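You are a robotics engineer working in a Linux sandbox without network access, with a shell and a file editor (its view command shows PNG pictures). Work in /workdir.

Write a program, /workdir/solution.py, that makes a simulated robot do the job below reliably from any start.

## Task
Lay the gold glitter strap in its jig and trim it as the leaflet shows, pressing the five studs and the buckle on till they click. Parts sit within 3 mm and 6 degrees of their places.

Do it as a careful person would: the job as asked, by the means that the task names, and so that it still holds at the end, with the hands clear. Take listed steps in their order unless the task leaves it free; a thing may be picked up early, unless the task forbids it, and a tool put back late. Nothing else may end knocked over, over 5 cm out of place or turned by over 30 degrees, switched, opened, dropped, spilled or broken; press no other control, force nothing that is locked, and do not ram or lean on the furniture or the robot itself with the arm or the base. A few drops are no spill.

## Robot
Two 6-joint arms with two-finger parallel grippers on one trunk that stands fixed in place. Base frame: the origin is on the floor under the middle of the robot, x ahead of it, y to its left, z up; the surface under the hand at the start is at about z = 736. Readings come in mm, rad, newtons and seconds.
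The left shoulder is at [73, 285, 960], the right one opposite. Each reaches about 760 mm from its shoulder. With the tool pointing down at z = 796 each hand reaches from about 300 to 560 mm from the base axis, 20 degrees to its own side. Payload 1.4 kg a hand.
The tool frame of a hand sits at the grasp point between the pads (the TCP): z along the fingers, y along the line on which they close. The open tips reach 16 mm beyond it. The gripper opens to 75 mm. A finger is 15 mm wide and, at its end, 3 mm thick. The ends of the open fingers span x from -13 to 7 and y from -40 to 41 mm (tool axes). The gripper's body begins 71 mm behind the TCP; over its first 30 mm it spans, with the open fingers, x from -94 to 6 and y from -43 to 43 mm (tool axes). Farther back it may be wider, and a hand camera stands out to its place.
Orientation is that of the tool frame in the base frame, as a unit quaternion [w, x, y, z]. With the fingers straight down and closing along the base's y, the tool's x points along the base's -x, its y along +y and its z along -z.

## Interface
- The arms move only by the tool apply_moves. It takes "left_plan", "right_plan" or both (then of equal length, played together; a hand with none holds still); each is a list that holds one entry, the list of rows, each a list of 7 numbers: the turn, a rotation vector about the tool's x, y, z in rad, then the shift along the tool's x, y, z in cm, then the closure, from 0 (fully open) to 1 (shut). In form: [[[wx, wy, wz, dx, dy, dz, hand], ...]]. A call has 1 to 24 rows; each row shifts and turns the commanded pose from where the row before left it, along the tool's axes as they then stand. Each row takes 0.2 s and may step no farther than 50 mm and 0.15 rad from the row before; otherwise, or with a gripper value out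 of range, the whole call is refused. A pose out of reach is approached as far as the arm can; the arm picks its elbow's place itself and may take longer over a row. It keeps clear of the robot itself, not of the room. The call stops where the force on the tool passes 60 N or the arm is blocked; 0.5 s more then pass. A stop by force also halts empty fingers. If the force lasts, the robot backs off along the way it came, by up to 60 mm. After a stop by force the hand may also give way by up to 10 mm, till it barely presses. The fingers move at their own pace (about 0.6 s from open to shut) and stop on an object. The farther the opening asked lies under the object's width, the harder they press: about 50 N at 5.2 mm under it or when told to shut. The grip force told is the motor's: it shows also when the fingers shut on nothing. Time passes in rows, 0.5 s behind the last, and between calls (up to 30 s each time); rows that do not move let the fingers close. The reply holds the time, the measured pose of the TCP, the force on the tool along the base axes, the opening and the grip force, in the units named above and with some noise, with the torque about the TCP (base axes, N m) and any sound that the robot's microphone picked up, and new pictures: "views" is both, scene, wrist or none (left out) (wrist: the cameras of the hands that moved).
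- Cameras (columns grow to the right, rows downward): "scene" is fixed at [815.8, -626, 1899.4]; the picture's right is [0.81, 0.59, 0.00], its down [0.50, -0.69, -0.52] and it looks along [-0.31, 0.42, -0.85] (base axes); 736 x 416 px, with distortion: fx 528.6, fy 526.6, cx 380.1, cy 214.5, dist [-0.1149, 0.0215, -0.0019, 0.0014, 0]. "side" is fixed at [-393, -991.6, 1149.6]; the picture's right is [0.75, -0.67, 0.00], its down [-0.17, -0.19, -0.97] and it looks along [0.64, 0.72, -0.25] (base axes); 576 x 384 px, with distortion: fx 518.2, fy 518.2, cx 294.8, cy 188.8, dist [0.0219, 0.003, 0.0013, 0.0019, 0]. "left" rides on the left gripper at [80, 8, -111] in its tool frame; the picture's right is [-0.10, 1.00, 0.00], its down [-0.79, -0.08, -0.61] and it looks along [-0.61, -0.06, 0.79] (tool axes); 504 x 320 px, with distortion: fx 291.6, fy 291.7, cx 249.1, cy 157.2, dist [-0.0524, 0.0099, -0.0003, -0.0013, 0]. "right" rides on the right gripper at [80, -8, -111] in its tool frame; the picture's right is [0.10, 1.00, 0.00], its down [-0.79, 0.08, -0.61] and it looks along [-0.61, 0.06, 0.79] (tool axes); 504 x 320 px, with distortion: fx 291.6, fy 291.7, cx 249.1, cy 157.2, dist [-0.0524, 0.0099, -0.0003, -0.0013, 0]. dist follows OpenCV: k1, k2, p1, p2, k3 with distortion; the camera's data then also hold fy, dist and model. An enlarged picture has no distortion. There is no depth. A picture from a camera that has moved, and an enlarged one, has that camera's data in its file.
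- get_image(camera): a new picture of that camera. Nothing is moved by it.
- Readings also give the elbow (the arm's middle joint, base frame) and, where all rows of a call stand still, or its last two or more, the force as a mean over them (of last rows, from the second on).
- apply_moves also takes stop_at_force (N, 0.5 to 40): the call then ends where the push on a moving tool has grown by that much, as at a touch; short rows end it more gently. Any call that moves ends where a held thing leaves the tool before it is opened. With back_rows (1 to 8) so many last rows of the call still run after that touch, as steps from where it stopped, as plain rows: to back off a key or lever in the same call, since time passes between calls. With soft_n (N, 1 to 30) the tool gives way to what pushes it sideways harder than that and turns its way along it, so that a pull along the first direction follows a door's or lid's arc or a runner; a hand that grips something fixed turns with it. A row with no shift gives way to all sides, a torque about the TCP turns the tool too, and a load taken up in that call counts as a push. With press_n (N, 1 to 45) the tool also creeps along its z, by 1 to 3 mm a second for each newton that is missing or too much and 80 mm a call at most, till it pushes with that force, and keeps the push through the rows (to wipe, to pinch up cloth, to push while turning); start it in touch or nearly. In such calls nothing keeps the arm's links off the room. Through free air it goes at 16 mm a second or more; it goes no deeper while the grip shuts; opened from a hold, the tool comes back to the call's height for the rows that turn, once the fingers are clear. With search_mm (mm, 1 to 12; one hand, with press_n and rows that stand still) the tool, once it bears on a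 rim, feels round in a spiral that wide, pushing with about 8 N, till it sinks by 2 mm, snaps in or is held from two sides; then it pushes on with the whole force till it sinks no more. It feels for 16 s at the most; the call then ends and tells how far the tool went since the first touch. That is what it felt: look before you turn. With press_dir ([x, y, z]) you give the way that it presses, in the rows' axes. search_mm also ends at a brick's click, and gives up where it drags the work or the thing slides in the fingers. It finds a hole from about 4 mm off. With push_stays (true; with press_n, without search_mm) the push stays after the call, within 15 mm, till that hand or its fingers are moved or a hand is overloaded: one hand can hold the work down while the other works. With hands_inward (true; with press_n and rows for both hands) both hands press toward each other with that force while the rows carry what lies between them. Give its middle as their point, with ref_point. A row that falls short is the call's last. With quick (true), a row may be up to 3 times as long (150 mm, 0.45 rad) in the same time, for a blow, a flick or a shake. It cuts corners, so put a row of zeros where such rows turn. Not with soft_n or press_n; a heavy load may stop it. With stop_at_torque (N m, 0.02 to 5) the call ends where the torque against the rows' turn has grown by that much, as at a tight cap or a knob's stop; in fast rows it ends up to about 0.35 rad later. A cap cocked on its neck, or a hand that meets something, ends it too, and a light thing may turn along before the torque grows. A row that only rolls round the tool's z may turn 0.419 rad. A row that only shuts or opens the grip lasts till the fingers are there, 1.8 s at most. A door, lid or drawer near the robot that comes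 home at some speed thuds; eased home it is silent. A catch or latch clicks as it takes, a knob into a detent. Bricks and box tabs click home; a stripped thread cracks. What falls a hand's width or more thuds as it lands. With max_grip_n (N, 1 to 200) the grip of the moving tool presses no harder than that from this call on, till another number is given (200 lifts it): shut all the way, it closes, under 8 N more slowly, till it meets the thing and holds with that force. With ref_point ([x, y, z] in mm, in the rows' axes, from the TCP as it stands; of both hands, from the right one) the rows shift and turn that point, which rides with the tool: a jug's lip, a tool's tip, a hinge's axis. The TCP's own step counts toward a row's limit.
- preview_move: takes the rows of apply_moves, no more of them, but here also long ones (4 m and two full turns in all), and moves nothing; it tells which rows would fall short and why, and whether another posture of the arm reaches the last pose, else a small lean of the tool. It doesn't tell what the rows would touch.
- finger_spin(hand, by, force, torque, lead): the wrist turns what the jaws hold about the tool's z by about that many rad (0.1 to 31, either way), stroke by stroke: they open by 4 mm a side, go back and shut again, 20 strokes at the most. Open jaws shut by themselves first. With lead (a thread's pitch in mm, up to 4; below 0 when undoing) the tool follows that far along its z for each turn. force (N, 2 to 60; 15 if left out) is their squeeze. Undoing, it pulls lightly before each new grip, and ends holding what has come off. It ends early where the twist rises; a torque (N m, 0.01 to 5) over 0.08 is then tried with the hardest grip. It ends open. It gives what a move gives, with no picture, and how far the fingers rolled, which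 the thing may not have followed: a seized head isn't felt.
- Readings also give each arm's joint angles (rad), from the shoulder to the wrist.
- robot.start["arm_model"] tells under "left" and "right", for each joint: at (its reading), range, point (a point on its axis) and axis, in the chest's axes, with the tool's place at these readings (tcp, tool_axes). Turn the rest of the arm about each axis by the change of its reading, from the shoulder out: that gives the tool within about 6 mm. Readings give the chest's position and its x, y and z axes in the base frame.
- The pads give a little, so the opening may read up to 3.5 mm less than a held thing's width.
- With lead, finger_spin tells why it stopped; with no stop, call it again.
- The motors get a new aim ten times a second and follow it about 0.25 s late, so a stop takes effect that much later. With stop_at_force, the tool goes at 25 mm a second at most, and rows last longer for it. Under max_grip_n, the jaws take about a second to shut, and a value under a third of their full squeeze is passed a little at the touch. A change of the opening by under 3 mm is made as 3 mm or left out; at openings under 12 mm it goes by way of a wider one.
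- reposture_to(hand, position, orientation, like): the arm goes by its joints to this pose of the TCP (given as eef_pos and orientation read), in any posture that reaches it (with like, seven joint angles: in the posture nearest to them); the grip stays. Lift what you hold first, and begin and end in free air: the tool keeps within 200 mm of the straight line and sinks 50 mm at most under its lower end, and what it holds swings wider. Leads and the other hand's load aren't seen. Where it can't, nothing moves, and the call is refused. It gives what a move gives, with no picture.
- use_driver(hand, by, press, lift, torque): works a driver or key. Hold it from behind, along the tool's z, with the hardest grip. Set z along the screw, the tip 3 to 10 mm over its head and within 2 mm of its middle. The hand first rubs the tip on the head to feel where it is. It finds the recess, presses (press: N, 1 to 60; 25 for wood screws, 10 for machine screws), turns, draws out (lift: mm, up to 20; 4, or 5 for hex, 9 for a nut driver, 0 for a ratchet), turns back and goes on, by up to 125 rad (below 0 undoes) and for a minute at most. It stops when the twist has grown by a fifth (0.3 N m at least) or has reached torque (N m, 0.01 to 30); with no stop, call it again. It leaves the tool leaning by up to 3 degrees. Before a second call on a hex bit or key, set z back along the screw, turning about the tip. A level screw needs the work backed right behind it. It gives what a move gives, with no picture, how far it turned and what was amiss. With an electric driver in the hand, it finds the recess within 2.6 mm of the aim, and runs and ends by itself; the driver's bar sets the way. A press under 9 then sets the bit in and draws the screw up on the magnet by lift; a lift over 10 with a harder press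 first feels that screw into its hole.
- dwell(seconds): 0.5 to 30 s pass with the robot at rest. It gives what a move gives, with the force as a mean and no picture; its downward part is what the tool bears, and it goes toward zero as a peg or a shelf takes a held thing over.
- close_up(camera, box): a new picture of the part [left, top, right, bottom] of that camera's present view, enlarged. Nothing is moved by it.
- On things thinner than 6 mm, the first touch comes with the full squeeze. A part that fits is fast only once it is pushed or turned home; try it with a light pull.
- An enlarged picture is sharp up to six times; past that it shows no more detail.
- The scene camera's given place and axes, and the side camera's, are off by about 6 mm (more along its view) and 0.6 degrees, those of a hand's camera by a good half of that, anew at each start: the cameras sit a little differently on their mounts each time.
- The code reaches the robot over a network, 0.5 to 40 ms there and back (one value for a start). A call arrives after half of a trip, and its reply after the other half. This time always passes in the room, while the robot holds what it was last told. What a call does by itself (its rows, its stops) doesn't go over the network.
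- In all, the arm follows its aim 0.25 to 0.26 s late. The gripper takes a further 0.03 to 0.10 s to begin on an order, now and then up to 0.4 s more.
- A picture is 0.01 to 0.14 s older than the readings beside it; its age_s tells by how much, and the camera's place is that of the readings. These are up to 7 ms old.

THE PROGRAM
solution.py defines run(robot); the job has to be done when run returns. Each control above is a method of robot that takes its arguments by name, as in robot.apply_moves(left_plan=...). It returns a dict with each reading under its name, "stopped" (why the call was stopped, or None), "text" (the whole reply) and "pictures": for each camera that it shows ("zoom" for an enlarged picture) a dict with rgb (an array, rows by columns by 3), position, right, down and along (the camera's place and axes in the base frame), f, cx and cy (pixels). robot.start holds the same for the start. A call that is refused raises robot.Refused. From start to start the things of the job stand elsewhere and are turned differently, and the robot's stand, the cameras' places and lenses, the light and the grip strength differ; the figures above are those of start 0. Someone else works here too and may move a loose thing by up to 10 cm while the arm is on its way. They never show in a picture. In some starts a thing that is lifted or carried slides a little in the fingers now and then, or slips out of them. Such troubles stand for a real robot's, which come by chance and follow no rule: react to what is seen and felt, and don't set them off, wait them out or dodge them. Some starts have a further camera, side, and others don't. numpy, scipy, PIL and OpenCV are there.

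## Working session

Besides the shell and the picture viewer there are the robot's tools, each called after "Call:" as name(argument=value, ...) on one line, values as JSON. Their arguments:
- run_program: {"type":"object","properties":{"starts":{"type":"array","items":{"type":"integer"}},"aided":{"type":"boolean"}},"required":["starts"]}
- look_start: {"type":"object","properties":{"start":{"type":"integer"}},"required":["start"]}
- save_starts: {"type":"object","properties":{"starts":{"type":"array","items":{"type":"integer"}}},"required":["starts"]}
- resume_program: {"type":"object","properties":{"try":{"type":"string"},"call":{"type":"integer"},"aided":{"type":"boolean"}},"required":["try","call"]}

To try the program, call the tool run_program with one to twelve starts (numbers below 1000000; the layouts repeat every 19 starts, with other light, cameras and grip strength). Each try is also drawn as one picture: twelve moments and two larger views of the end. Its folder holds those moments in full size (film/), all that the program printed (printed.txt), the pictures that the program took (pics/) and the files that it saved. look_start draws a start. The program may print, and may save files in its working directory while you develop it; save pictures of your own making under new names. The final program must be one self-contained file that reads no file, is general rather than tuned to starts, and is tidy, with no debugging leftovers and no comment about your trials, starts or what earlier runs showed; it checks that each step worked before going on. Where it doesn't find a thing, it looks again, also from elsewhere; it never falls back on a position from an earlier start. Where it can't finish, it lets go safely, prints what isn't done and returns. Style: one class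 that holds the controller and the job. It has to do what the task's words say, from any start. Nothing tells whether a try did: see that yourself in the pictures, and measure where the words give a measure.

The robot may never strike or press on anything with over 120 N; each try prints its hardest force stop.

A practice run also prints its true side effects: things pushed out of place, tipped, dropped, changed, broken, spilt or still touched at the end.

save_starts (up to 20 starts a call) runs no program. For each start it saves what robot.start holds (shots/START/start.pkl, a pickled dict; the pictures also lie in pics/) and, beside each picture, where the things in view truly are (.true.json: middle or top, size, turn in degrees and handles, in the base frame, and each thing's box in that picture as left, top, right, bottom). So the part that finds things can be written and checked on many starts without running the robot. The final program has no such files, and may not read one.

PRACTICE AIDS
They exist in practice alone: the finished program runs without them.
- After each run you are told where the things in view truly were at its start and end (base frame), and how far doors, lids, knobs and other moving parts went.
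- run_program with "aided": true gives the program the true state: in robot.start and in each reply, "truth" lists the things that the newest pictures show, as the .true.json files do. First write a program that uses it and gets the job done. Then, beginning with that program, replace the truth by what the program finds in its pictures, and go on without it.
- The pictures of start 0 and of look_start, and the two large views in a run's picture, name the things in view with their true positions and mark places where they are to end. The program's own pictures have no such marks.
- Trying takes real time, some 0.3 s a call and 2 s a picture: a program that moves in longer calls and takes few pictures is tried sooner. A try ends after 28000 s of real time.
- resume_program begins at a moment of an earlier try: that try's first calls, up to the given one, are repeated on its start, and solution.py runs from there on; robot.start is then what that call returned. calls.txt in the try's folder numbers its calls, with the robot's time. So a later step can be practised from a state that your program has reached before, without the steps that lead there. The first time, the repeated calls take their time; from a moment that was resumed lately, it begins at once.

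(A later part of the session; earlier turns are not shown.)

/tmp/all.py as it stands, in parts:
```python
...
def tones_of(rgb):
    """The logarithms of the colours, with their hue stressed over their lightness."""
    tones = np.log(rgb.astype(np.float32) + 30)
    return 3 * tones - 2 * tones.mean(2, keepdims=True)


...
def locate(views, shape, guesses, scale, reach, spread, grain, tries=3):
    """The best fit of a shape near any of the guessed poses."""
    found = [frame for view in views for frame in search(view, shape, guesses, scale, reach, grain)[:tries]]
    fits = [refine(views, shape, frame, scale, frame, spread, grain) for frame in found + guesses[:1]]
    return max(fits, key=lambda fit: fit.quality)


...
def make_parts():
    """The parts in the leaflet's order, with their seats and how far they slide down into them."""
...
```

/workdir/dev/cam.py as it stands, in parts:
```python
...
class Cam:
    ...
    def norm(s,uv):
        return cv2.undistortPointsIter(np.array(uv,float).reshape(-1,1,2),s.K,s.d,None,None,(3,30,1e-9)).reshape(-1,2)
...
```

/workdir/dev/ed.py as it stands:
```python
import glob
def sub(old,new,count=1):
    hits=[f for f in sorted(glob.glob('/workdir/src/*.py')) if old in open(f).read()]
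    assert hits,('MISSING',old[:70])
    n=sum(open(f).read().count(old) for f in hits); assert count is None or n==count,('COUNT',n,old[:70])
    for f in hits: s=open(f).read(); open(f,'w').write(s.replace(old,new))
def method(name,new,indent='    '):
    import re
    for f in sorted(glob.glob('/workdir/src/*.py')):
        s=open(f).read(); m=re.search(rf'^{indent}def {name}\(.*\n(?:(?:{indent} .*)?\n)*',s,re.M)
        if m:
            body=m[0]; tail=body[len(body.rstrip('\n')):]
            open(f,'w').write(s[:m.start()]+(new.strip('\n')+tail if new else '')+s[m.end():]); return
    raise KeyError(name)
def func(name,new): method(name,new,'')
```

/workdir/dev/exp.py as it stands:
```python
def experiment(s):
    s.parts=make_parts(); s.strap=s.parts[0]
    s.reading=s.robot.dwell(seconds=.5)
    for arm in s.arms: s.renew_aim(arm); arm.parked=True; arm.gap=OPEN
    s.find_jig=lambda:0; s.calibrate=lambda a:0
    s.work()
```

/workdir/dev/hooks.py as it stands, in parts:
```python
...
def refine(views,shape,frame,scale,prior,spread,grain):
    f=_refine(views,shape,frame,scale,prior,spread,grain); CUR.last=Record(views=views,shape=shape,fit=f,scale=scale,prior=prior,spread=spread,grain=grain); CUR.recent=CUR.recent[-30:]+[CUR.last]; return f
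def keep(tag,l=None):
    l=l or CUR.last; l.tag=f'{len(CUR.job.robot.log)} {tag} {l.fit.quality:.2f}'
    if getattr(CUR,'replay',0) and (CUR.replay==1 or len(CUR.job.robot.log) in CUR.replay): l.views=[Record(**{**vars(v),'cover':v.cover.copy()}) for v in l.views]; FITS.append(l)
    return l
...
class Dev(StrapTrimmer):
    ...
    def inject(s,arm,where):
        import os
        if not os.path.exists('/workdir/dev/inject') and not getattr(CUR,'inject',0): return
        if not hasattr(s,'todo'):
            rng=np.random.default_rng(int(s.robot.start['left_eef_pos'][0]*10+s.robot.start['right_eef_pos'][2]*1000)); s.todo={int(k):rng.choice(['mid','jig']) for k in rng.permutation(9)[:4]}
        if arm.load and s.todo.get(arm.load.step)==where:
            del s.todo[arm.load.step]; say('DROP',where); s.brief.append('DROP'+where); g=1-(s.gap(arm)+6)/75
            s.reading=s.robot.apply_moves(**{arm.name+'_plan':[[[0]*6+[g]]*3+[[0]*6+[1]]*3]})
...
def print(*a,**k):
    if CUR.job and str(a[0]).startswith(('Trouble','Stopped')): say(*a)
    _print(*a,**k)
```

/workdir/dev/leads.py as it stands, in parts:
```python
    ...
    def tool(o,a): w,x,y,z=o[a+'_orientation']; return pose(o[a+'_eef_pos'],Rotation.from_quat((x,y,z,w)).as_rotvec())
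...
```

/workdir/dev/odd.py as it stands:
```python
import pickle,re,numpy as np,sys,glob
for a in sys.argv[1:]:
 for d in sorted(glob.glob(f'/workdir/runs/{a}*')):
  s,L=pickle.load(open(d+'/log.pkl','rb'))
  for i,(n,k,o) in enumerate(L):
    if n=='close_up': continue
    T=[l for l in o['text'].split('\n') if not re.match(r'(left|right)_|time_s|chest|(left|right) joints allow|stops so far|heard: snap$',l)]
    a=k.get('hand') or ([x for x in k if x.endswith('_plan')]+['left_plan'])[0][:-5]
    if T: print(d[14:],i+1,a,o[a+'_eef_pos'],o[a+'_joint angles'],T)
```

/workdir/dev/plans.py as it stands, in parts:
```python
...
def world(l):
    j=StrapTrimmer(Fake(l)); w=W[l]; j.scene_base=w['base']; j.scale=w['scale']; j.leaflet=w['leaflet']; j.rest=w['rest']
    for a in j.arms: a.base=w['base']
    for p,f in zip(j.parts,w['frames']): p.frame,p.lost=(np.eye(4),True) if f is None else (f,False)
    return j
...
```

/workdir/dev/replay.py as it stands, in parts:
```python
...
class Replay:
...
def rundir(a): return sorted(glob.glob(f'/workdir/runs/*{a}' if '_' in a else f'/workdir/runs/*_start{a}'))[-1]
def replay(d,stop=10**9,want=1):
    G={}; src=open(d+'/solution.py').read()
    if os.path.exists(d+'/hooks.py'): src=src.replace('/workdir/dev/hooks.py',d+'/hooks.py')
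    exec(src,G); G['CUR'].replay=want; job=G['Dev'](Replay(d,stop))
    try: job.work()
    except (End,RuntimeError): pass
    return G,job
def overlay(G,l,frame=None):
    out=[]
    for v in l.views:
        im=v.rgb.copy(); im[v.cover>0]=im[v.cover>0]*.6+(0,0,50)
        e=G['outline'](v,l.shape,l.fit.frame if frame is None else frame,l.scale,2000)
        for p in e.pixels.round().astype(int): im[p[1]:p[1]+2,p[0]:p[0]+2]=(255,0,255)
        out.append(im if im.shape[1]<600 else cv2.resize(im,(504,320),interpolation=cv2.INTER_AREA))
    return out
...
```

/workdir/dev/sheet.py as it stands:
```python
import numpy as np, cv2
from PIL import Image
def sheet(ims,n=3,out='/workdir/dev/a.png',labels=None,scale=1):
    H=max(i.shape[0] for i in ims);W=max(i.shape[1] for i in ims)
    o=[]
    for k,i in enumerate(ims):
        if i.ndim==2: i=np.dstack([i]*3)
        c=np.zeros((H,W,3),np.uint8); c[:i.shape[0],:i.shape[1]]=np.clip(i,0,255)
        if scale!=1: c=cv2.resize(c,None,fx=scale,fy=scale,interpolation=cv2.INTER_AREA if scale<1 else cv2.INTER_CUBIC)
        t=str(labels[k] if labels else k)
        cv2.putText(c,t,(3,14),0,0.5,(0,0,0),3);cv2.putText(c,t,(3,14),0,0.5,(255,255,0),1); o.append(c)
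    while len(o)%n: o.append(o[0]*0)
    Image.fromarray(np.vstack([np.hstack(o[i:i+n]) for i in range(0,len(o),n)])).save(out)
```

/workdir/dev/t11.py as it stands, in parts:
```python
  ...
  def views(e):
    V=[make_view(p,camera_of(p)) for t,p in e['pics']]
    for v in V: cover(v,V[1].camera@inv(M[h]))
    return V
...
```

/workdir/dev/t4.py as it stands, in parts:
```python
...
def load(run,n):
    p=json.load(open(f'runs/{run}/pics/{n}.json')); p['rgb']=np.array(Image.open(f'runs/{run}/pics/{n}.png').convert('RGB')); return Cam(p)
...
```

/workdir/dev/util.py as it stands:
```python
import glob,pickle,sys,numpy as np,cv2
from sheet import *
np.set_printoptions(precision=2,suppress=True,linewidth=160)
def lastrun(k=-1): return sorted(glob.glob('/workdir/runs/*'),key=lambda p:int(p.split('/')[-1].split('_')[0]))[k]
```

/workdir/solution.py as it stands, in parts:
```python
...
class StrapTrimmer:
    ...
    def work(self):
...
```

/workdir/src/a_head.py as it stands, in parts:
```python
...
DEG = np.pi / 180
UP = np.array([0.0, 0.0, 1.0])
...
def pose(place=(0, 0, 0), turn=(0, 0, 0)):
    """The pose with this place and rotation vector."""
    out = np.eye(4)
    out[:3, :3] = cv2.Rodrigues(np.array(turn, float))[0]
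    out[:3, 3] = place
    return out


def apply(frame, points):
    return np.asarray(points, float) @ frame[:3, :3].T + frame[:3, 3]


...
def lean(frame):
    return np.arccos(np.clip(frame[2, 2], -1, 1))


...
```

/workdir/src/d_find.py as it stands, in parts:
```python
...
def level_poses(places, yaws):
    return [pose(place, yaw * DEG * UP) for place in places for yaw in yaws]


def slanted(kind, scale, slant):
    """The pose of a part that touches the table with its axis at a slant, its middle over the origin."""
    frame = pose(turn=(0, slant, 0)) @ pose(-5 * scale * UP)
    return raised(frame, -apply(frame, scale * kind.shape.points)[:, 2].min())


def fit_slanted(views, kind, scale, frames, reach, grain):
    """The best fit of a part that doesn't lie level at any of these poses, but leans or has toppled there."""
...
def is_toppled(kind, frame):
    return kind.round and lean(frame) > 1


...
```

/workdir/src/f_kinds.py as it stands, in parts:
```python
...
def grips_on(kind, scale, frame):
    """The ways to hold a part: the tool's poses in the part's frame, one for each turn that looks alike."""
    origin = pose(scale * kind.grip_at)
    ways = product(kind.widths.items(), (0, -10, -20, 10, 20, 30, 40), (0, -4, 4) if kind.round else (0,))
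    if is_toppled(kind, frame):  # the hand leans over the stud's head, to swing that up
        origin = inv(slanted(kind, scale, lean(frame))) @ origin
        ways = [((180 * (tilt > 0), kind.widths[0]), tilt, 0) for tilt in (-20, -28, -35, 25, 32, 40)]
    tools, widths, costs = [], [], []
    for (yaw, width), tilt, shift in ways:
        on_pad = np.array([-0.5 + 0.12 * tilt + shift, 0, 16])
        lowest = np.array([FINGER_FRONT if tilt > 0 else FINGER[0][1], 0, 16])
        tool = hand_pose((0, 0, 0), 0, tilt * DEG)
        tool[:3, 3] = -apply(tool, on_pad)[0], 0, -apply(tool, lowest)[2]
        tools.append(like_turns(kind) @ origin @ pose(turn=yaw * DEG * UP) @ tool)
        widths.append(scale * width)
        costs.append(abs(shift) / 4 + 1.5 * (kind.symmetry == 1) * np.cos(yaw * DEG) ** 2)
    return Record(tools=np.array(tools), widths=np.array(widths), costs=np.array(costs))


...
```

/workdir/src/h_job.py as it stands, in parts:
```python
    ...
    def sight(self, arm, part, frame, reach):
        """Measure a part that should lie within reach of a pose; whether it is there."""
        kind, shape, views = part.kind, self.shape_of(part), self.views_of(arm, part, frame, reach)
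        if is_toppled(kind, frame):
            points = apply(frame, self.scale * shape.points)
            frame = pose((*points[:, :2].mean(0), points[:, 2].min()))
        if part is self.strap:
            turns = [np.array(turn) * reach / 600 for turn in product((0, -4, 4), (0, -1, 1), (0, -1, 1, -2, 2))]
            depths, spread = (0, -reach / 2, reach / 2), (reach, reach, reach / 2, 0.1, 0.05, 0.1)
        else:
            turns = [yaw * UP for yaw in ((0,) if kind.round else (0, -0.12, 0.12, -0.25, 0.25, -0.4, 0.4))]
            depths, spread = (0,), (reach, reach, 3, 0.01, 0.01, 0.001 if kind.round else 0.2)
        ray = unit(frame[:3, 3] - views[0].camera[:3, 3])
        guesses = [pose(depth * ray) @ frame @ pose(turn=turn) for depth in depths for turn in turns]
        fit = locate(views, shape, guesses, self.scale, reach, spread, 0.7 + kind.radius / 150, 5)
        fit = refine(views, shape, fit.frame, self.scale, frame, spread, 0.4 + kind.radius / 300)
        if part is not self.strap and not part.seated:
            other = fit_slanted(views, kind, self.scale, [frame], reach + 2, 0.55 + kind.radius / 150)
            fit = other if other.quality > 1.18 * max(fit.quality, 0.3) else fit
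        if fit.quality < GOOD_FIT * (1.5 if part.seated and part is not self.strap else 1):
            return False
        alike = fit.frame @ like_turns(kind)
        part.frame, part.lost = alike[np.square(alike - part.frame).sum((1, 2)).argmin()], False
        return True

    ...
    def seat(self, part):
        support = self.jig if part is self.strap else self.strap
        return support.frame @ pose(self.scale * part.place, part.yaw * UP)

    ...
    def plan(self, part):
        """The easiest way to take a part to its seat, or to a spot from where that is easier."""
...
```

```bash
cd /workdir && sed -n '/PLAN large white/,$p' runs/039_start27/trace.txt | cut -c1-170 | head -150; python3 dev/odd.py 039_start27 | cut -c1-260
```

```text
196 PLAN large white ring right 71.20 tilt -20 at [ 209. -109. -1.] 0 halt None t 305.20
202 see q 0.56 [-0.1 -0.3 1.6 -0.1 0. -0.1] sd 0.30
204 Trouble with the large white ring: the arm can't follow its path
204 BACKOFF
207 INSPECT strap
210 seat q 0.64 [ 1. 0. -0.2 -0.3 0.1 -0.1] sd 0.10
212 see q 0.65 [ 1.3 -0.2 0.1 0.2 0. 0.3] sd 0.10
212 -> 0 True [ 1.3 -0.2 0.1] 0.30
212 PLAN large white ring right 139.98 tilt -20 at [ 212. -111. 2.] 0 halt None t 339.90
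216 see q 0.54 [-0.2 -0.4 1.7 -0.1 -0. -0. ] sd 0.30
219 see q 0.53 [ 1. -0.2 0.5 -0.2 -0.1 -0.2] sd 0.20
221 see q 0.53 [ 0.4 0.2 -0.4 -0.1 -0.2 -0. ] sd 0.20
222 settle 1 [-0.5 -0. 0.6 0.3 0.8 -0. ]
223 gap 40.70 58.50
225 load q 0.52 [ 0.4 -0.1 0.8 -0.1 -0.1 -0. ] sd 0.20 alt 0.52
226 ENGAGE q [ 0.97 0.56 1.77 0.78 -0.25 1.55] yaw -120
228 load q 0.50 [ 0.3 0.3 0.8 0.1 -0.1 -0. ] sd 0.20 alt 0.51
229 seat q 0.73 [-0.2 0.1 0.7 -0. 0. 0.3] sd 0.30 OFF [-1. 0.5 33.4] -0.80 true [-2. 1.3 34.7] 1 F -0.20
232 load q 0.50 [ 0.3 0.3 0.8 0.1 -0.1 -0.1] sd 0.20 alt 0.51
233 seat q 0.70 [ 0.1 -0.3 0.8 -0. -0. 0.3] sd 0.30 OFF [-0.4 -0.3 25.5] -0.00 true [-0.8 -0.6 26.7] 0 F 0.80
233 settle 0 [-0.4 -0.3 -0.4 -0. 0.1 -0. ]
235 seat q 0.72 [ 0.7 0.3 0.5 -0. -0. 0.1] sd 0.40 OFF [-1.8 1.6 22.4] 0.40 true [-1.9 0.3 23.7] 1 F 3.50
237 seat q 0.68 [ 0.4 -0.1 1.2 0.1 0.1 0.1] sd 0.30 OFF [ 0.5 -1. 16.1] 0.50 true [ 0.3 -1.5 17.7] 1 F 0.30
239 load q 0.53 [ 0.3 0.3 0.8 0.1 -0.1 -0.1] sd 0.20 alt 0.54
240 seat q 0.68 [ 0.4 -0.3 0.8 0. 0. 0. ] sd 0.40 OFF [ 0.3 -0.6 0.5] 0.60 true [ 0.2 -0.3 1.7] 1 F 2.00
243 INSPECT strap
247 seat q 0.65 [ 0.9 0.3 -0.4 -0.3 0.1 -0.1] sd 0.10
249 see q 0.64 [ 0.7 -0.5 0.1 0.2 0. 0.1] sd 0.10
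249 -> 0 True [ 0.7 -0.5 0.1] 0.10
249 INSPECT large white ring
250 seat q 0.67 [-0. 0. -0.1 -0.2 0. -0. ] sd 0.20 true [ 0.2 -0.3 0.7] 0
251 see q 0.55 [ 0.1 -0.6 -0.1 -0. -0. 0.7] sd 0.30
251 -> 1 True [ 0.1 -0.6 -0.1] 0.70
251 PLAN small pink ring right 3.28 tilt -20 at [ 130. -113. -0.] 0 halt None t 385.60
254 see q 0.58 [-0.1 -0.3 1.6 -0.1 -0. -0. ] sd 0.40
258 see q 0.57 [ 0.5 -0.1 -0.4 -0. -0.1 -0.1] sd 0.30
262 see q 0.64 [ 0.2 -0.3 0.4 -0.1 -0.1 0. ] sd 0.20
263 settle 1 [ 0.8 -0.1 -0.4 -0.2 -0.3 0.3]
264 gap 28.10 59.10
266 load q 0.57 [ 0.1 -0. -0. 0. -0.2 0. ] sd 0.30 alt 0.57
267 ENGAGE q [ 0.93 0.78 1.37 1.13 -0.22 1.03] yaw -150
270 load q 0.57 [ 0.1 -0. -0.1 0.1 -0.1 0.1] sd 0.30 alt 0.57
271 seat q 0.68 [ 0.7 -0.8 0.4 -0.1 -0.1 0.2] sd 0.60 OFF [ 0.2 0.2 22.7] -0.70 true [ 0.1 0.7 22.7] 0 F 0.40
273 load q 0.57 [ 0.1 -0. -0.1 0.1 -0.1 0.1] sd 0.30 alt 0.57
274 seat q 0.75 [ 0.6 -1.2 0.5 -0.1 -0.1 0.3] sd 0.60 OFF [ 0. 0.4 19.4] -0.10 true [ 0.1 0.7 19.7] 0 F 0.30
276 settle 2 [-1. -0.3 -0.4 0. 0.4 -0. ]
278 seat q 0.71 [ 1.3 -1.3 0.5 -0. -0.2 0.3] sd 0.70 OFF [ 0.8 -0.4 5.4] 0.40 true [ 0.2 -0.3 5.7] 1 F 0.40
280 load q 0.60 [ 0.1 -0. -0.1 0.1 -0.1 0.2] sd 0.30 alt 0.59
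281 seat q 0.68 [ 1.5 -1.2 0.6 -0.1 -0.2 0.3] sd 0.60 OFF [-0.3 -0.5 0.9] 0.40 true [ 0.2 -0.3 1.7] 1 F 1.30
284 INSPECT strap
287 seat q 0.66 [ 0.4 0.1 0.3 -0.4 0.3 -0.2] sd 0.10
289 see q 0.63 [ 1. -0.4 0. 0.3 -0.1 0.3] sd 0.10
289 -> 0 True [ 1. -0.4 0. ] 0.30
289 INSPECT small pink ring
290 seat q 0.67 [-0. 0. -0. -0.1 0.1 -0.1] sd 0.20 true [ 0.2 -0.3 0.7] 0
291 see q 0.57 [-0.1 -0.4 -0.2 0.1 0. 0.5] sd 0.40
291 -> 2 True [-0.1 -0.4 -0.2] 0.50
291 PLAN yellow stud right 0.15 tilt 0 at [ 40. -108. -1.] 0 halt None t 427.40
294 see q 0.57 [ 1.7 -0.1 4.4 0.1 0.2 -0. ] sd 0.50
298 see q 0.61 [ 1.5 -0.1 7.4 -10.9 179.1 -0.1] sd 0.40
298 Trouble with the yellow stud: the yellow stud isn't under the fingers
298 BACKOFF
301 INSPECT strap
304 seat q 0.65 [ 1. 0.4 -0.3 -0.3 0.1 -0.1] sd 0.10
306 see q 0.63 [ 0.8 -0.6 0.1 0.2 0. 0.2] sd 0.10
306 -> 0 True [ 0.8 -0.6 0.1] 0.20
306 PLAN yellow stud right 4.01 tilt 20 at [ 44. -108. 10.] 180 halt [-36.95 -83.05] t 448.30
309 see q 0.85 [ -2.2 -1. -7.2 -22.1 -178.6 0.1] sd 0.40
309 PLAN yellow stud left 0.23 tilt 0 at [ 42. -109. 3.] 0 halt None t 456.40
317 see q 0.64 [-2.2 -0.3 4.7 -0. -0.4 0. ] sd 0.60
323 see q 0.53 [-1.5 1. 1.7 -0.1 -0.3 -0. ] sd 0.40
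327 see q 0.55 [-0.5 -0.4 -0.8 -0.1 -0.2 -0. ] sd 0.40
328 settle 1 [ 0.6 0.9 0.8 0.7 -0.2 -0.3]
329 gap 13.80 59.40
331 DROP mid
333 load q 0.12 [-1.9 -2.3 -1.3 0. -0. -0. ] sd 1.20 alt 0.15
333 Trouble with the yellow stud: the yellow stud isn't seen in the hand
333 BACKOFF
337 INSPECT strap
340 seat q 0.63 [-1. -0.5 0.7 -0.4 -0.1 0. ] sd 0.10
342 see q 0.65 [ 0.8 -0.6 0.2 0.1 0. 0.1] sd 0.10
342 -> 0 True [ 0.8 -0.6 0.2] 0.10
342 INSPECT yellow stud
343 seat q 0.65 [-0. 0. -0.1 -0.2 -0.1 -0. ] sd 0.30 true [ 42.3 -63.6 -40.7] 90
344 see q 0.08 [-1.9 -1. -0.8 0. 0. 0. ] sd 1.90 NO
345 see q 0.23 [12.9 -6. -5.8 0.1 0. -0. ] sd 1.30 NO
345 -> 3 False [ 9.6 -66.4 21.3] 0.00
345 FIND yellow stud
355 PLAN yellow stud right 0.30 tilt 0 at [ 57. -66. 0.] 0 halt None t 518.20
360 see q 0.57 [ 0.2 -6.3 6. -87.6 -16.6 -3. ] sd 0.60
360 PLAN yellow stud right 107.14 tilt 69 at [ 59. -72. 8.] 89 halt [-38.28 -81.72] t 531.30
363 see q 0.61 [ 1.1 -2. 0.5 -1.5 2.6 -0.1] sd 0.70
366 see q 0.66 [ 0.3 -0.3 1.2 -1.2 9.1 -0. ] sd 0.50
373 see q 0.68 [-1.1 -0.2 -0.3 -1.3 10.6 0.3] sd 0.40
375 Trouble with the yellow stud: something keeps the hand from its place
375 BACKOFF
378 INSPECT strap
381 seat q 0.65 [-0.4 -0.8 -0.6 -0.3 0.1 0.2] sd 0.10
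383 see q 0.64 [ 0.8 -0.7 0.3 0.2 -0. 0.2] sd 0.10
383 -> 0 True [ 0.8 -0.7 0.3] 0.20
383 PLAN yellow stud right 119.21 tilt 70 at [ 59. -75. 9.] 90 halt [-38.24 -81.76] t 555.70
385 see q 0.61 [ 1. 0.9 0.1 -0.2 -0.9 -0.4] sd 0.70
388 see q 0.65 [ 0.4 -0.5 -0.2 -1.4 9.6 -0.1] sd 0.50
390 see q 0.71 [ 0.1 -0. 0.6 -2.9 20.6 0. ] sd 0.40
399 Trouble with the yellow stud: something keeps the hand from its place
399 BACKOFF
402 INSPECT strap
405 seat q 0.65 [-0.2 -1.2 -0.5 -0.3 0. 0.2] sd 0.10
407 see q 0.64 [ 0.4 -0.6 0.2 0.3 0. 0. ] sd 0.10
407 -> 0 True [ 0.4 -0.6 0.2] 0.00
407 PLAN yellow stud right 109.39 tilt 70 at [ 60. -75. 10.] 90 halt [-38.24 -81.76] t 579.20
409 see q 0.62 [-0.5 0.1 0.1 0. -0.5 -0.1] sd 0.60
412 see q 0.66 [ 0.8 -0. 0.5 0.4 -1.2 -0.3] sd 0.60
421 see q 0.68 [-1. 0.4 -1.9 0.5 -1.6 0.5] sd 0.40
422 Trouble with the yellow stud: something keeps the hand from its place
422 BACKOFF
425 INSPECT strap
428 seat q 0.66 [-0.2 -1.4 -0.4 -0.4 -0. -0.1] sd 0.10
430 see q 0.65 [-0.5 -0. 0. 0.3 0. 0.4] sd 0.10
430 -> 0 True [-0.5 -0. 0. ] 0.40
430 PLAN yellow stud left 117.49 tilt 70 at [ 60. -74. 8.] 90 halt [ 38.26 -81.74] t 602.90
436 see q 0.60 [-1.5 -0.3 0.8 -2.8 12. -0.4] sd 0.70
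438 see q 0.65 [-0.1 0. 0.9 -1.5 11. -0. ] sd 0.50
446 Trouble with the yellow stud: something keeps the hand from its place
446 BACKOFF
449 INSPECT strap
453 seat q 0.65 [-1.2 0.4 1.1 -0.4 -0.1 0. ] sd 0.10
455 see q 0.61 [-1.2 -0.5 -0. 0.3 -0.1 0.1] sd 0.10
455 -> 0 True [-1.2 -0.5 -0. ] 0.10
455 PLAN yellow stud right 120.83 tilt 71 at [ 58. -74. 10.] 91 halt [-38.21 -81.79] t 643.10
460 see q 0.58 [ 0.8 -1. -1.1 0.3 -0.9 0.3] sd 0.70
464 see q 0.64 [ 0.3 0.1 0.4 0. 0.5 -0. ] sd 0.50
469 Trouble with the yellow stud: something keeps the hand from its place
469 BACKOFF
472 INSPECT strap
477 seat q 0.64 [-0.6 -0.7 -0.2 -0.3 0.1 0.2] sd 0.10
479 see q 0.64 [-1.3 -0.4 0. 0.3 -0. 0.1] sd 0.10
479 -> 0 True [-1.3 -0.4 0. ] 0.10
479 PLAN yellow stud right 116.18 tilt 70 at [ 59. -75. 9.] 90 halt [-38.23 -81.77] t 680.60
481 see q 0.65 [ 0.6 1. 0. -1.5 10.5 -0.4] sd 0.60
485 see q 0.66 [ 0.3 -0.7 0.1 0.3 -1.4 0. ] sd 0.40
494 Trouble with the yellow stud: something keeps the hand from its place
494 BACKOFF
497 INSPECT strap
500 seat q 0.66 [-0.2 -0.9 -0.5 -0.3 0. 0.1] sd 0.10
502 see q 0.65 [-1.5 -0.9 0.1 0.4 -0.1 -0. ] sd 0.10
502 -> 0 True [-1.5 -0.9 0.1] -0.00
502 PLAN yellow stud right 104.23 tilt 70 at [ 60. -75. 9.] 90 halt [-38.23 -81.77] t 706.10
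504 see q 0.63 [-0.2 0.6 0.4 -0. 0.1 0. ] sd 0.60
508 see q 0.65 [ 0.3 -0.5 -0.5 -0.3 2.6 -0.1] sd 0.50
039_start27 203 right [221.3, -206.6, 797.1] [0.754, 0.354, 0.0, 2.314, 0.726, 1.684, -0.565] ["right hand out of reach, approached as far as the arm can: row 2 (row 2: the arm would meet the robot's body; short by 5.0 mm and 0.0 rad)"]
```

```bash
cd /workdir && cat dev/lib.py | head -20; cat > dev/t35.py <<'EOF'
from plans import *
from multiprocessing import Pool
l=int(sys.argv[1]); k=int(sys.argv[2])
def f(a):
    x,y=a; j=world(l); p=j.parts[k]
    for o in j.parts:
        if o.step<k: o.frame=j.seat(o); o.seated=True
        elif o is not p: o.lost=True
    P=apply(j.scene_base,(x,y,740)); p.frame=pose((*P[:2],0),.3*UP); p.lost=False
    if abs(P[0])<175 and abs(P[1])<55: return '   jig   '
    try: m=j.plan(p)
    except RuntimeError: return '   ---   '
    return f'{m.arm.name[0]}{m.cost:4.0f}/{np.arcsin(-m.tool[2,0])/DEG:3.0f}'
X=list(map(int,sys.argv[3:])); Y=range(-500,401,75)
with Pool(4) as P: R=P.map(f,list(product(X,Y)))
print('   ',*[f'{y:9d}' for y in Y])
for i,x in enumerate(X): print(x,*R[i*len(Y):(i+1)*len(Y)])
EOF
nproc; for k in 1 4 8; do python3 dev/t35.py 8 $k 220 230 245 260; done
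```

```text
import glob as _g
_src=''.join(open(_f).read() for _f in sorted(_g.glob('/workdir/src/*.py'))); open('/tmp/all.py','w').write(_src); exec(compile(_src,'/tmp/all.py','exec'))
from util import *
import time
def draw(view,items,scale,k=1):
    im=cv2.resize(view.rgb,None,fx=k,fy=k,interpolation=cv2.INTER_CUBIC) if k!=1 else view.rgb.copy()
    for shape,frame in items:
        e=outline(view,shape,frame,scale,2000)
        for p in ((e.pixels+.5)*k-.5).round().astype(int): im[p[1],p[0]]=(255,0,255); im[p[1]+1,p[0]]=(255,0,255) if k>1 else im[p[1]+1,p[0]]
    return im
2
         -500      -425      -350      -275      -200      -125       -50        25       100       175       250       325       400
220 r   0/-10 r  62/-20 r 195/-20 r 195/-20 r 196/-20 r 196/-20 l 258/-10 l 194/-20 r 178/ 40 r  54/ 40 l 195/-20 l 195/-20 l 196/-20
230 r   0/ -0 r  15/-20 r  15/-20 r  16/-20 r  17/-20 r  17/-20 l  33/-10 l  15/-20 l  15/-20 l  15/-20 l  15/-20 l  16/-20 l  17/-20
245 r   0/ -0 r   0/ -0 r   1/-10 r   1/-10 r   1/ -0 l   1/ -0 l   0/ -0 l   0/ -0 l   0/ -0 l   0/ -0 l   1/-10 l   1/-10 l   1/ -0
260 r   0/ -0 r   0/ -0 r   1/-10 r   1/-10 r   0/ -0 r   0/ -0 l   0/ -0 l   0/ -0 l   0/ -0 l   0/ -0 l   1/-10 l   1/-10 l   0/ -0
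         -500      -425      -350      -275      -200      -125       -50        25       100       175       250       325       400
220 r   0/ -0 r  22/-20 r  31/-20 r  32/-20 r  33/-20 r  33/-20 r  44/ 40 l  31/-20 l  31/-20 r  16/ 40 l  31/-20 l  32/-20 l  33/-20
230 r   0/ -0 r   2/-20 r   2/-20 r   2/-20 r   2/-20 r   2/-20 r   2/-20 l   2/-20 l   2/-20 l   2/-20 l   2/-20 l   3/-20 l   2/-20
245 r   0/ -0 r   1/ -0 r   1/-10 r   1/-10 r   1/-10 r   0/ -0 r   0/ -0 r   0/ -0 r   0/ -0 l   1/ -0 l   1/-10 l   1/-10 l   1/-10
260 r   0/ -0 r   0/ -0 r   1/-10 r   1/-10 r   1/ -0 r   0/ -0 r   0/ -0 r   0/ -0 r   0/ -0 l   0/ -0 l   1/-10 l   1/-10 l   1/ -0
         -500      -425      -350      -275      -200      -125       -50        25       100       175       250       325       400
220 r   2/ -0 r  59/-20 r 252/-20 r 253/-20 r 254/-20 r 254/-20 l 322/-10 l 250/-20 l 250/-20 l 250/-20 l 250/-20 l 251/-20 l 252/-20
230 r   1/ 10 r  33/-20 r  33/-20 r  34/-20 r  35/-20 r  34/-20 l  57/-10 l  31/-20 l  31/-20 l  31/-20 l  31/-20 l  32/-20 l  33/-20
245 r   1/ 10 r   2/ 10 r   3/ 10 r   3/ 10 r   3/ 10 l   1/ -0 l   1/ -0 l   1/ -0 l   1/ -0 l   1/ -0 l   1/-10 l   2/-10 l   2/ -0
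260 r   1/ 10 r   2/ 10 r   2/ 10 r   3/ 10 r   2/ 10 l   1/ 10 l   1/ -0 l   1/ -0 l   1/ -0 l   1/ -0 l   1/-10 l   2/-10 l   1/-10
```

```bash
cd /workdir && cat > /tmp/x.py <<'EOF'
import sys; sys.path.insert(0,'/workdir/dev')
from replay import *
import replay
d=rundir('039_start27'); G={}; src=open(d+'/solution.py').read().replace('/workdir/dev/hooks.py',d+'/hooks.py')
exec(src,G); G['CUR'].replay=[298]; job=G['Dev'](Replay(d,298))
try: job.work()
except End: pass
R=G['CUR'].recent; ims=[];lab=[]
for l in R:
    print(round(l.fit.quality,2),l.fit.frame[:3,3].round(1),round(G['lean'](l.fit.frame)*57.3),l.grain)
for l in [r for r in R if r.grain<.5]+[max(R,key=lambda l:l.fit.quality*(l.fit.frame[2,2]<0))]:
    ims+=overlay(G,l); lab.append(f'{l.fit.quality:.2f}')
sheet([l.views[0].rgb]+ims,3,labels=['raw']+lab)
EOF
python3 /tmp/x.py 2>&1 | tail -24
```

```text
Trouble with the strap: the strap isn't seen in the hand
Trouble with the large white ring: the arm can't follow its path
Trouble with the yellow stud: the yellow stud isn't under the fingers
0.63 [  43.8 -107.6    2.3] 1 0.75
0.63 [  43.8 -107.6    2.4] 1 0.75
0.47 [  43.8 -107.6    2.3] 0 0.42500000000000004
0.33 [  47.2 -107.     6.3] 105 0.6000000000000001
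0.18 [  46.4 -102.    11.1] 78 0.6000000000000001
0.31 [  48.1 -106.5    7.6] 102 0.6000000000000001
0.28 [  36.9 -108.    10.1] 91 0.6000000000000001
0.33 [  50.3 -107.1   16.3] 138 0.6000000000000001
0.3 [  49.5 -107.    15.5] 139 0.6000000000000001
0.32 [  49.9 -107.2   15.5] 137 0.6000000000000001
0.36 [  37.3 -108.1   11.8] 126 0.6000000000000001
0.61 [  43.7 -107.6   10. ] 180 0.6000000000000001
0.29 [  42.2 -107.7   15.5] 177 0.6000000000000001
```

View /workdir/dev/a.png

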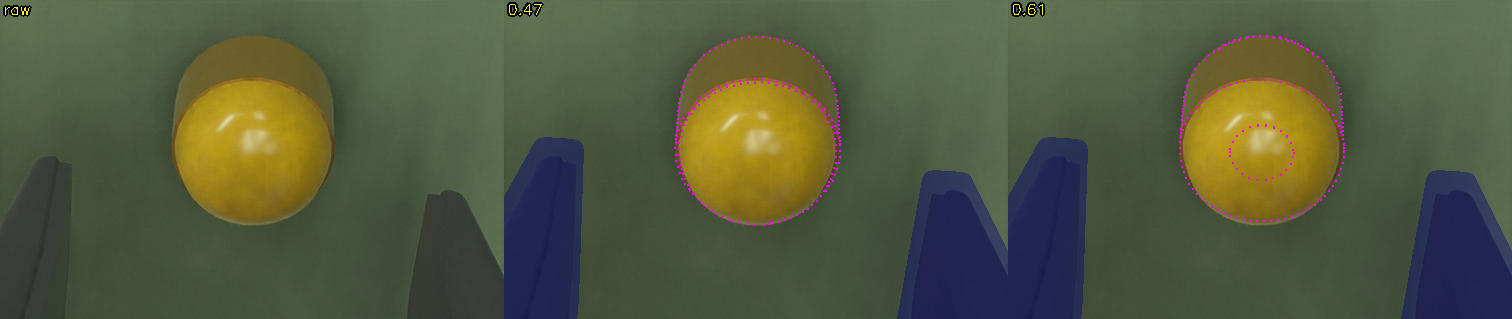

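```bash
cd /workdir && for f in t30 t31 t32 t33; do echo "== $f"; cat dev/$f.py; done; grep -h "see q" runs/03[789]*/trace.txt | wc -l
```

```text
== t30
from util import *
from lib import *
import time
V=pickle.load(open('lying.pkl','rb'))
st=pickle.load(open('states/031_start18_98.pkl','rb'))[1]; job=object.__new__(StrapTrimmer); vars(job).update(st); f=job.strap.frame; P=job.parts=make_parts(); job.strap=P[0]; job.strap.frame=f; job.strap.lost=False
def show(fs): return ' '.join(f'{f[0,3]:.0f},{f[1,3]:.0f},{f[2,3]:.0f}/{lean(f)/DEG:.0f}' for f in fs)
plan=plan_view(V[0],*TABLE_TOP,PLAN_PIXEL)
for k in(3,4,6): t=time.time(); print('scene',k,show(job.spot(plan,P[k].kind)),'|',show(job.spot(plan,P[k].kind,True)),round(time.time()-t))
for part,(F,v) in zip(P[3:],V[1:]):
    kind=part.kind; print(part.name,F[:2,3].round())
    plan=plan_view(v[:1],F[:2,3]-140,F[:2,3]+140,PLAN_PIXEL); print('  ',show(job.spot(plan,kind)),'|',show(job.spot(plan,kind,True)))
    for w in v[1:]: job.views_of=lambda *a:[w]; print('  close',job.sight(None,part,F,18),show([part.frame]))
== t31
from util import *
from lib import *
from replay import overlay
import lib
V=pickle.load(open('lying.pkl','rb')); P=make_parts(); sc=.992; ims=[];lab=[]
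for k in (0,2):
    F,v=V[1+k]; kind=P[3+k].kind; w=v[1]; G=toppled_poses(kind,sc,F[:3,3]); sp=(10,10,3,.1,.1,.2)
    for g in (G[1:31],G[31:],[F]):
        f=locate([w],kind.shape,g,sc,20,sp,.75,5); f=refine([w],kind.shape,f.frame,sc,f.frame,sp,.42)
        ims+=overlay(vars(lib),Record(views=[w],shape=kind.shape,fit=f,scale=sc)); lab.append(f'{f.quality:.2f} {f.frame[:3,3].round()}')
sheet(ims,3,labels=lab)
== t32
# ratio of slanted fit to level fit in recorded sights of loose parts
from replay import *
N={}; exec(''.join(open(f).read() for f in sorted(glob.glob('/workdir/src/*.py'))),N)
d=rundir(sys.argv[1]); G={}; exec(open(d+'/solution.py').read().replace('/workdir/dev/hooks.py',d+'/hooks.py'),G); G['CUR'].replay=[-1]
G['print']=lambda *a,**k:None
P=N['make_parts'](); D={}
class J(G['Dev']):
    def views_of(s,*a): s.V=super().views_of(*a); return s.V
    def sight(s,arm,part,frame,reach):
        o=super().sight(arm,part,frame,reach)
        if part.step and not part.seated:
            q=G['CUR'].last.fit.quality; f=N['fit_slanted'](s.V,P[part.step].kind,s.scale,[frame],reach+2,.55+part.kind.radius/150)
            D.setdefault(part.step,[]).append(f'{q*100:.0f}/{f.quality*100:.0f}')
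        return o
job=J(Replay(d))
try: job.work()
except End: pass
print(d[-11:],*[f'[{k}] '+' '.join(v) for k,v in D.items()])
== t33
from util import *
from lib import *
V=pickle.load(open('lying.pkl','rb')); P=make_parts(); sc=.992
for F,v in V[1:4]:
  for w in v[1:]:
    for kind in (P[3].kind,P[4].kind):
        sp=(10,10,3,.01,.01,.001); f=locate([w],kind.shape,[F],sc,18,sp,.75,5); f=refine([w],kind.shape,f.frame,sc,F,sp,.425); g=fit_slanted([w],kind,sc,[F],20,.6)
        print(f'{f.quality*100:.0f}/{g.quality*100:.0f}@{lean(g.frame)/DEG:.0f}',end=' ')
  print()
693
```

```bash
cd /workdir && cat > dev/t36.py <<'EOF'
# collect sights of loose trims with true tilt -> /tmp/sights_RUN.pkl
from replay import *
d=rundir(sys.argv[1]); G={}; exec(open(d+'/solution.py').read().replace('/workdir/dev/hooks.py',d+'/hooks.py'),G); G['CUR'].replay=[-1]
G['print']=lambda *a,**k:None; D=[]
class J(G['Dev']):
    def views_of(s,*a): s.V=super().views_of(*a); return s.V
    def sight(s,arm,part,frame,reach):
        loose=part.step and not part.seated; o=super().sight(arm,part,frame,reach)
        if loose:
            T=[(np.linalg.norm((G['apply'](s.scene_base,t['centre'])-frame[:3,3])[:2]),t['name'],t['tilt']) for t in s.robot.truth or [] if 'tilt' in t]
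            D.append(dict(n=len(s.robot.log),step=part.step,views=[{k:v for k,v in vars(w).items() if k!='tones'} for w in s.V],frame=frame,reach=reach,scale=s.scale,true=min(T) if T else None,out=part.frame if o else None))
        return o
job=J(Replay(d))
try: job.work()
except End: pass
pickle.dump(D,open(f'/tmp/sights_{sys.argv[1]}.pkl','wb')); print(d,len(job.robot.log),len(D))
EOF
cd dev; ls ../runs | grep "03[89]_" | timeout 570 xargs -P2 -n1 python3 t36.py
```

```text
/workdir/runs/038_start19 809 38
/workdir/runs/038_start22 1536 87
/workdir/runs/038_start26 1100 6
diverged at 528
diverged at 533
/workdir/runs/038_start27 533 18
```

```bash
cd /workdir/dev; export OMP_NUM_THREADS=1 OPENBLAS_NUM_THREADS=1; ls ../runs | grep "039_" | timeout 570 xargs -P2 -n1 python3 t36.py
```

```text
/workdir/runs/039_start25 810 36
/workdir/runs/039_start21 976 56
/workdir/runs/039_start27 606 39
/workdir/runs/039_start26 768 36
```

```bash
cd /workdir/dev; export OMP_NUM_THREADS=1 OPENBLAS_NUM_THREADS=1; cat > t37.py <<'EOF'
from lib import *
from multiprocessing import Pool
P=make_parts()
def one(e):
    kind=P[e['step']].kind; sc=e['scale']; frame=e['frame']; reach=e['reach']; V=[Record(**v,tones=tones_of(v['rgb'])) for v in e['views']]
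    if not kind.round: return None
    if is_toppled(kind,frame): pts=apply(frame,sc*kind.shape.points); frame=pose((*pts[:,:2].mean(0),pts[:,2].min()))
    sp=(reach,reach,3,.01,.01,.001); f=locate(V,kind.shape,[frame],sc,reach,sp,.75,5); q=[f.quality]+[refine(V,kind.shape,f.frame,sc,frame,sp,g).quality for g in (.6,.425)]
    for slant,step in ((90,10),(135,20),(180,360)):
        turns=np.array(level_poses([(0,0,0)],range(0,360,step))); g=frame@turns@slanted(kind,sc,slant*DEG)@inv(turns)
        q.append(locate(V,kind.shape,list(g),sc,reach+2,(9,9,1.5,.1,.1,.2),.6).quality)
    return e['run'],e['n'],e['step'],e['true'],np.array(q)
E=[]
for f in sorted(glob.glob('/tmp/sights_*.pkl')): E+=[dict(e,run=f[12:-4]) for e in pickle.load(open(f,'rb'))]
with Pool(2) as p: R=[r for r in p.map(one,E) if r]
pickle.dump(R,open('/tmp/r37.pkl','wb'))
EOF
timeout 570 python3 t37.py; python3 - <<'EOF'
import pickle,numpy as np
R=pickle.load(open('/tmp/r37.pkl','rb'))
up=[r for r in R if r[3] and r[3][2]<20 and r[3][0]<30]; 
print(len(R),len(up))
print('upright, worst ratios (same grain):')
for r in sorted(up,key=lambda r:-r[4][3:].max()/max(r[4][1],.3))[:12]: print(r[0],r[1],r[2],round(r[3][0]),r[3][1],(r[4]*100).round())
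print('toppled:')
for r in sorted([r for r in R if r[3] and r[3][2]>=20 and r[3][0]<30],key=lambda r:r[4][3:].max()/max(r[4][1],.3))[:22]: print(r[0],r[1],r[2],round(r[3][0]),r[3][1:],(r[4]*100).round())
EOF
```

```text
231 178
upright, worst ratios (same grain):
038_start22 1184 5 7 teal jewel stud [17. 16. 14. 45. 16. 18.]
038_start22 1175 5 8 teal jewel stud [23. 18. 14. 44. 22. 14.]
038_start22 1171 5 12 teal jewel stud [10. 12.  9. 42. 18. 18.]
038_start22 1177 5 6 teal jewel stud [31. 27. 24. 42. 32. 13.]
038_start22 1164 5 19 teal jewel stud [20. 17. 13. 27. 34. 19.]
039_start27 298 3 7 yellow bead stud [63. 58. 47. 33. 36. 61.]
038_start22 339 3 19 yellow bead stud [68. 60. 54. 30. 40. 62.]
038_start27 272 3 7 yellow bead stud [62. 58. 55. 39. 36. 60.]
038_start22 335 3 19 yellow bead stud [68. 64. 58. 30. 39. 64.]
038_start27 267 3 7 yellow bead stud [64. 61. 53. 32. 36. 61.]
038_start22 430 3 14 yellow bead stud [66. 63. 59. 21. 50. 62.]
039_start26 347 3 16 yellow bead stud [68. 63. 58. 28. 36. 61.]
toppled:
038_start22 1357 7 17 ('red jewel stud', 88) [18. 16. 13. 46. 25. 20.]
038_start22 1361 7 19 ('red jewel stud', 88) [22. 17. 14. 51. 28. 21.]
038_start22 386 3 25 ('yellow bead stud', 88) [33. 29. 23. 54. 35. 28.]
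038_start22 389 3 24 ('yellow bead stud', 88) [30. 26. 21. 56. 36. 28.]
038_start22 1368 7 19 ('red jewel stud', 88) [21. 18. 14. 56. 30. 25.]
039_start27 360 3 6 ('yellow bead stud', 90) [26. 22. 19. 57. 29. 24.]
039_start27 460 3 15 ('yellow bead stud', 90) [33. 28. 24. 58. 34. 26.]
039_start27 525 3 15 ('yellow bead stud', 90) [33. 28. 23. 59. 36. 25.]
038_start22 391 3 24 ('yellow bead stud', 88) [32. 29. 20. 59. 37. 29.]
038_start22 1359 7 18 ('red jewel stud', 88) [19. 16. 14. 60. 30. 29.]
039_start27 436 3 14 ('yellow bead stud', 90) [34. 29. 23. 60. 36. 27.]
039_start27 385 3 15 ('yellow bead stud', 90) [30. 27. 22. 61. 34. 28.]
039_start27 363 3 13 ('yellow bead stud', 90) [30. 26. 21. 61. 36. 29.]
038_start22 384 3 20 ('yellow bead stud', 88) [22. 18. 12. 61. 22. 28.]
039_start27 409 3 15 ('yellow bead stud', 90) [32. 29. 24. 62. 34. 33.]
039_start27 504 3 15 ('yellow bead stud', 90) [32. 28. 25. 63. 34. 32.]
039_start21 790 7 12 ('red jewel stud', 88) [24. 21. 19. 63. 30. 26.]
039_start21 572 5 11 ('teal jewel stud', 88) [21. 19. 15. 63. 32. 26.]
039_start27 581 3 15 ('yellow bead stud', 90) [31. 28. 24. 63. 32. 27.]
039_start27 528 3 15 ('yellow bead stud', 90) [34. 31. 22. 64. 34. 28.]
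039_start21 793 7 14 ('red jewel stud', 88) [27. 23. 20. 64. 29. 24.]
039_start27 464 3 16 ('yellow bead stud', 90) [35. 28. 23. 64. 34. 30.]
```

```bash
cd /workdir/dev; export OMP_NUM_THREADS=1; cat > /tmp/x.py <<'EOF'
from util import *
from lib import *
V=pickle.load(open('lying.pkl','rb')); P=make_parts(); sc=.992
for k,(F,v) in enumerate(V[1:]):
  for w in v[1:]:
    kind=P[3+k].kind
    sp=(10,10,3,.01,.01,.001); f=locate([w],kind.shape,[F],sc,18,sp,.75,5); q=[f.quality]+[refine([w],kind.shape,f.frame,sc,F,sp,g).quality for g in (.6,.425)]; g=fit_slanted([w],kind,sc,[F],20,.6); h=fit_slanted([w],kind,sc,[F],20,.75)
    print(k,(np.array(q)*100).round(),f'{g.quality*100:.0f}@{lean(g.frame)/DEG:.0f} {h.quality*100:.0f}@{lean(h.frame)/DEG:.0f}', round(100*refine([w],kind.shape,g.frame,sc,g.frame,(9,9,1.5,.1,.1,.2),.425).quality))
R=pickle.load(open('/tmp/r37.pkl','rb'))
for r in R:
    if r[3] and r[3][2]>100: print(r)
EOF
PYTHONPATH=. python3 /tmp/x.py
```

```text
Traceback (most recent call last):
  File "/tmp/x.py", line 1, in <module>
    from util import *
  File "/workdir/dev/util.py", line 1, in <module>
    import glob,pickle,sys,numpy as np,cv2
ModuleNotFoundError: No module named 'cv2'
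```

```bash
cd /workdir/dev; export OMP_NUM_THREADS=1; cp /tmp/x.py t38.py; python3 t38.py
```

```text
0 [24. 22. 17.] 48@84 56@84 44
0 [21. 20. 17.] 52@84 60@84 47
1 [42. 42. 36.] 81@179 86@179 73
1 [44. 41. 39.] 88@179 91@179 88
2 [16. 17. 13.] 53@90 58@89 47
2 [21. 19. 13.] 61@89 63@89 56
3 [75. 69. 59.] 67@179 67@179 62
3 [75. 71. 67.] 51@179 55@178 45
4 [71. 66. 57.] 41@179 49@179 35
4 [73. 70. 66.] 49@179 46@179 42
```

```bash
cd /workdir/dev; export OMP_NUM_THREADS=1; python3 - <<'EOF'
from ed import *
sub("fit = other if other.quality > 1.18 * max(fit.quality, 0.3) else fit","fit = other if other.quality > max(0.35, (1.7 if kind.round else 1.18) * fit.quality) else fit")
sub("(0, -10, -20, 10, 20, 30, 40)","(0, -10, -20, -30, 10, 20, 30, 40)")
EOF
cd ..; for k in 1 4 8; do python3 dev/t35.py 8 $k 215 222 230 ; done
```

```text
         -500      -425      -350      -275      -200      -125       -50        25       100       175       250       325       400
215 r   0/-10 r  89/-30 r 108/-30 r 108/-30 r 108/-30 r 108/-30 r 108/-30 l 108/-30 l 108/-30 l 108/-30 l 108/-30 l 108/-30 l 108/-30
222 r   0/-10 r  10/-30 r  14/-30 r  14/-30 r  14/-30 r  65/-30 r  14/-30 l  14/-30 l  14/-30 l  14/-30 l  14/-30 l  14/-30 l  14/-30
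230 r   0/ -0 r   3/-30 r   3/-30 r   3/-30 r   3/-30 r  10/-30 l  33/-10 l   7/-30 l   4/-30 l   4/-30 l   9/-30 l   4/-30 l   4/-30
         -500      -425      -350      -275      -200      -125       -50        25       100       175       250       325       400
215 r   0/ -0 r  16/-30 r  31/-30 r  31/-30 r  31/-30 r  31/-30 r  31/-30 l  33/-30 l  32/-30 r  29/ 40 l  31/-30 l  31/-30 l  31/-30
222 r   0/ -0 r   5/-30 r   6/-30 r   6/-30 r   6/-30 r   6/-30 r   6/-30 l   7/-30 l   6/-30 l   6/-30 l   6/-30 l   6/-30 l   6/-30
230 r   0/ -0 r   2/-20 r   2/-20 r   2/-20 r   2/-20 r   2/-20 r   2/-20 l   2/-20 l   2/-20 l   2/-20 l   2/-20 l   3/-20 l   2/-20
         -500      -425      -350      -275      -200      -125       -50        25       100       175       250       325       400
215 r   2/ -0 r  84/-30 r 157/-30 r 157/-30 r 157/-30 r 157/-30 r 157/-30 l 157/-30 l 157/-30 l 157/-30 l 157/-30 l 157/-30 l 157/-30
222 r   2/ -0 r  20/-30 r  31/-30 r  31/-30 r  31/-30 r  31/-30 r  62/-30 l  31/-30 l  31/-30 l  31/-30 l  31/-30 l  31/-30 l  31/-30
230 r   1/ 10 r   4/-30 r   4/-30 r   4/-30 r   7/-30 r  19/-30 l  57/-10 l  19/-30 l  17/-30 l   7/-30 l  11/-30 l   4/-30 l   4/-30
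```

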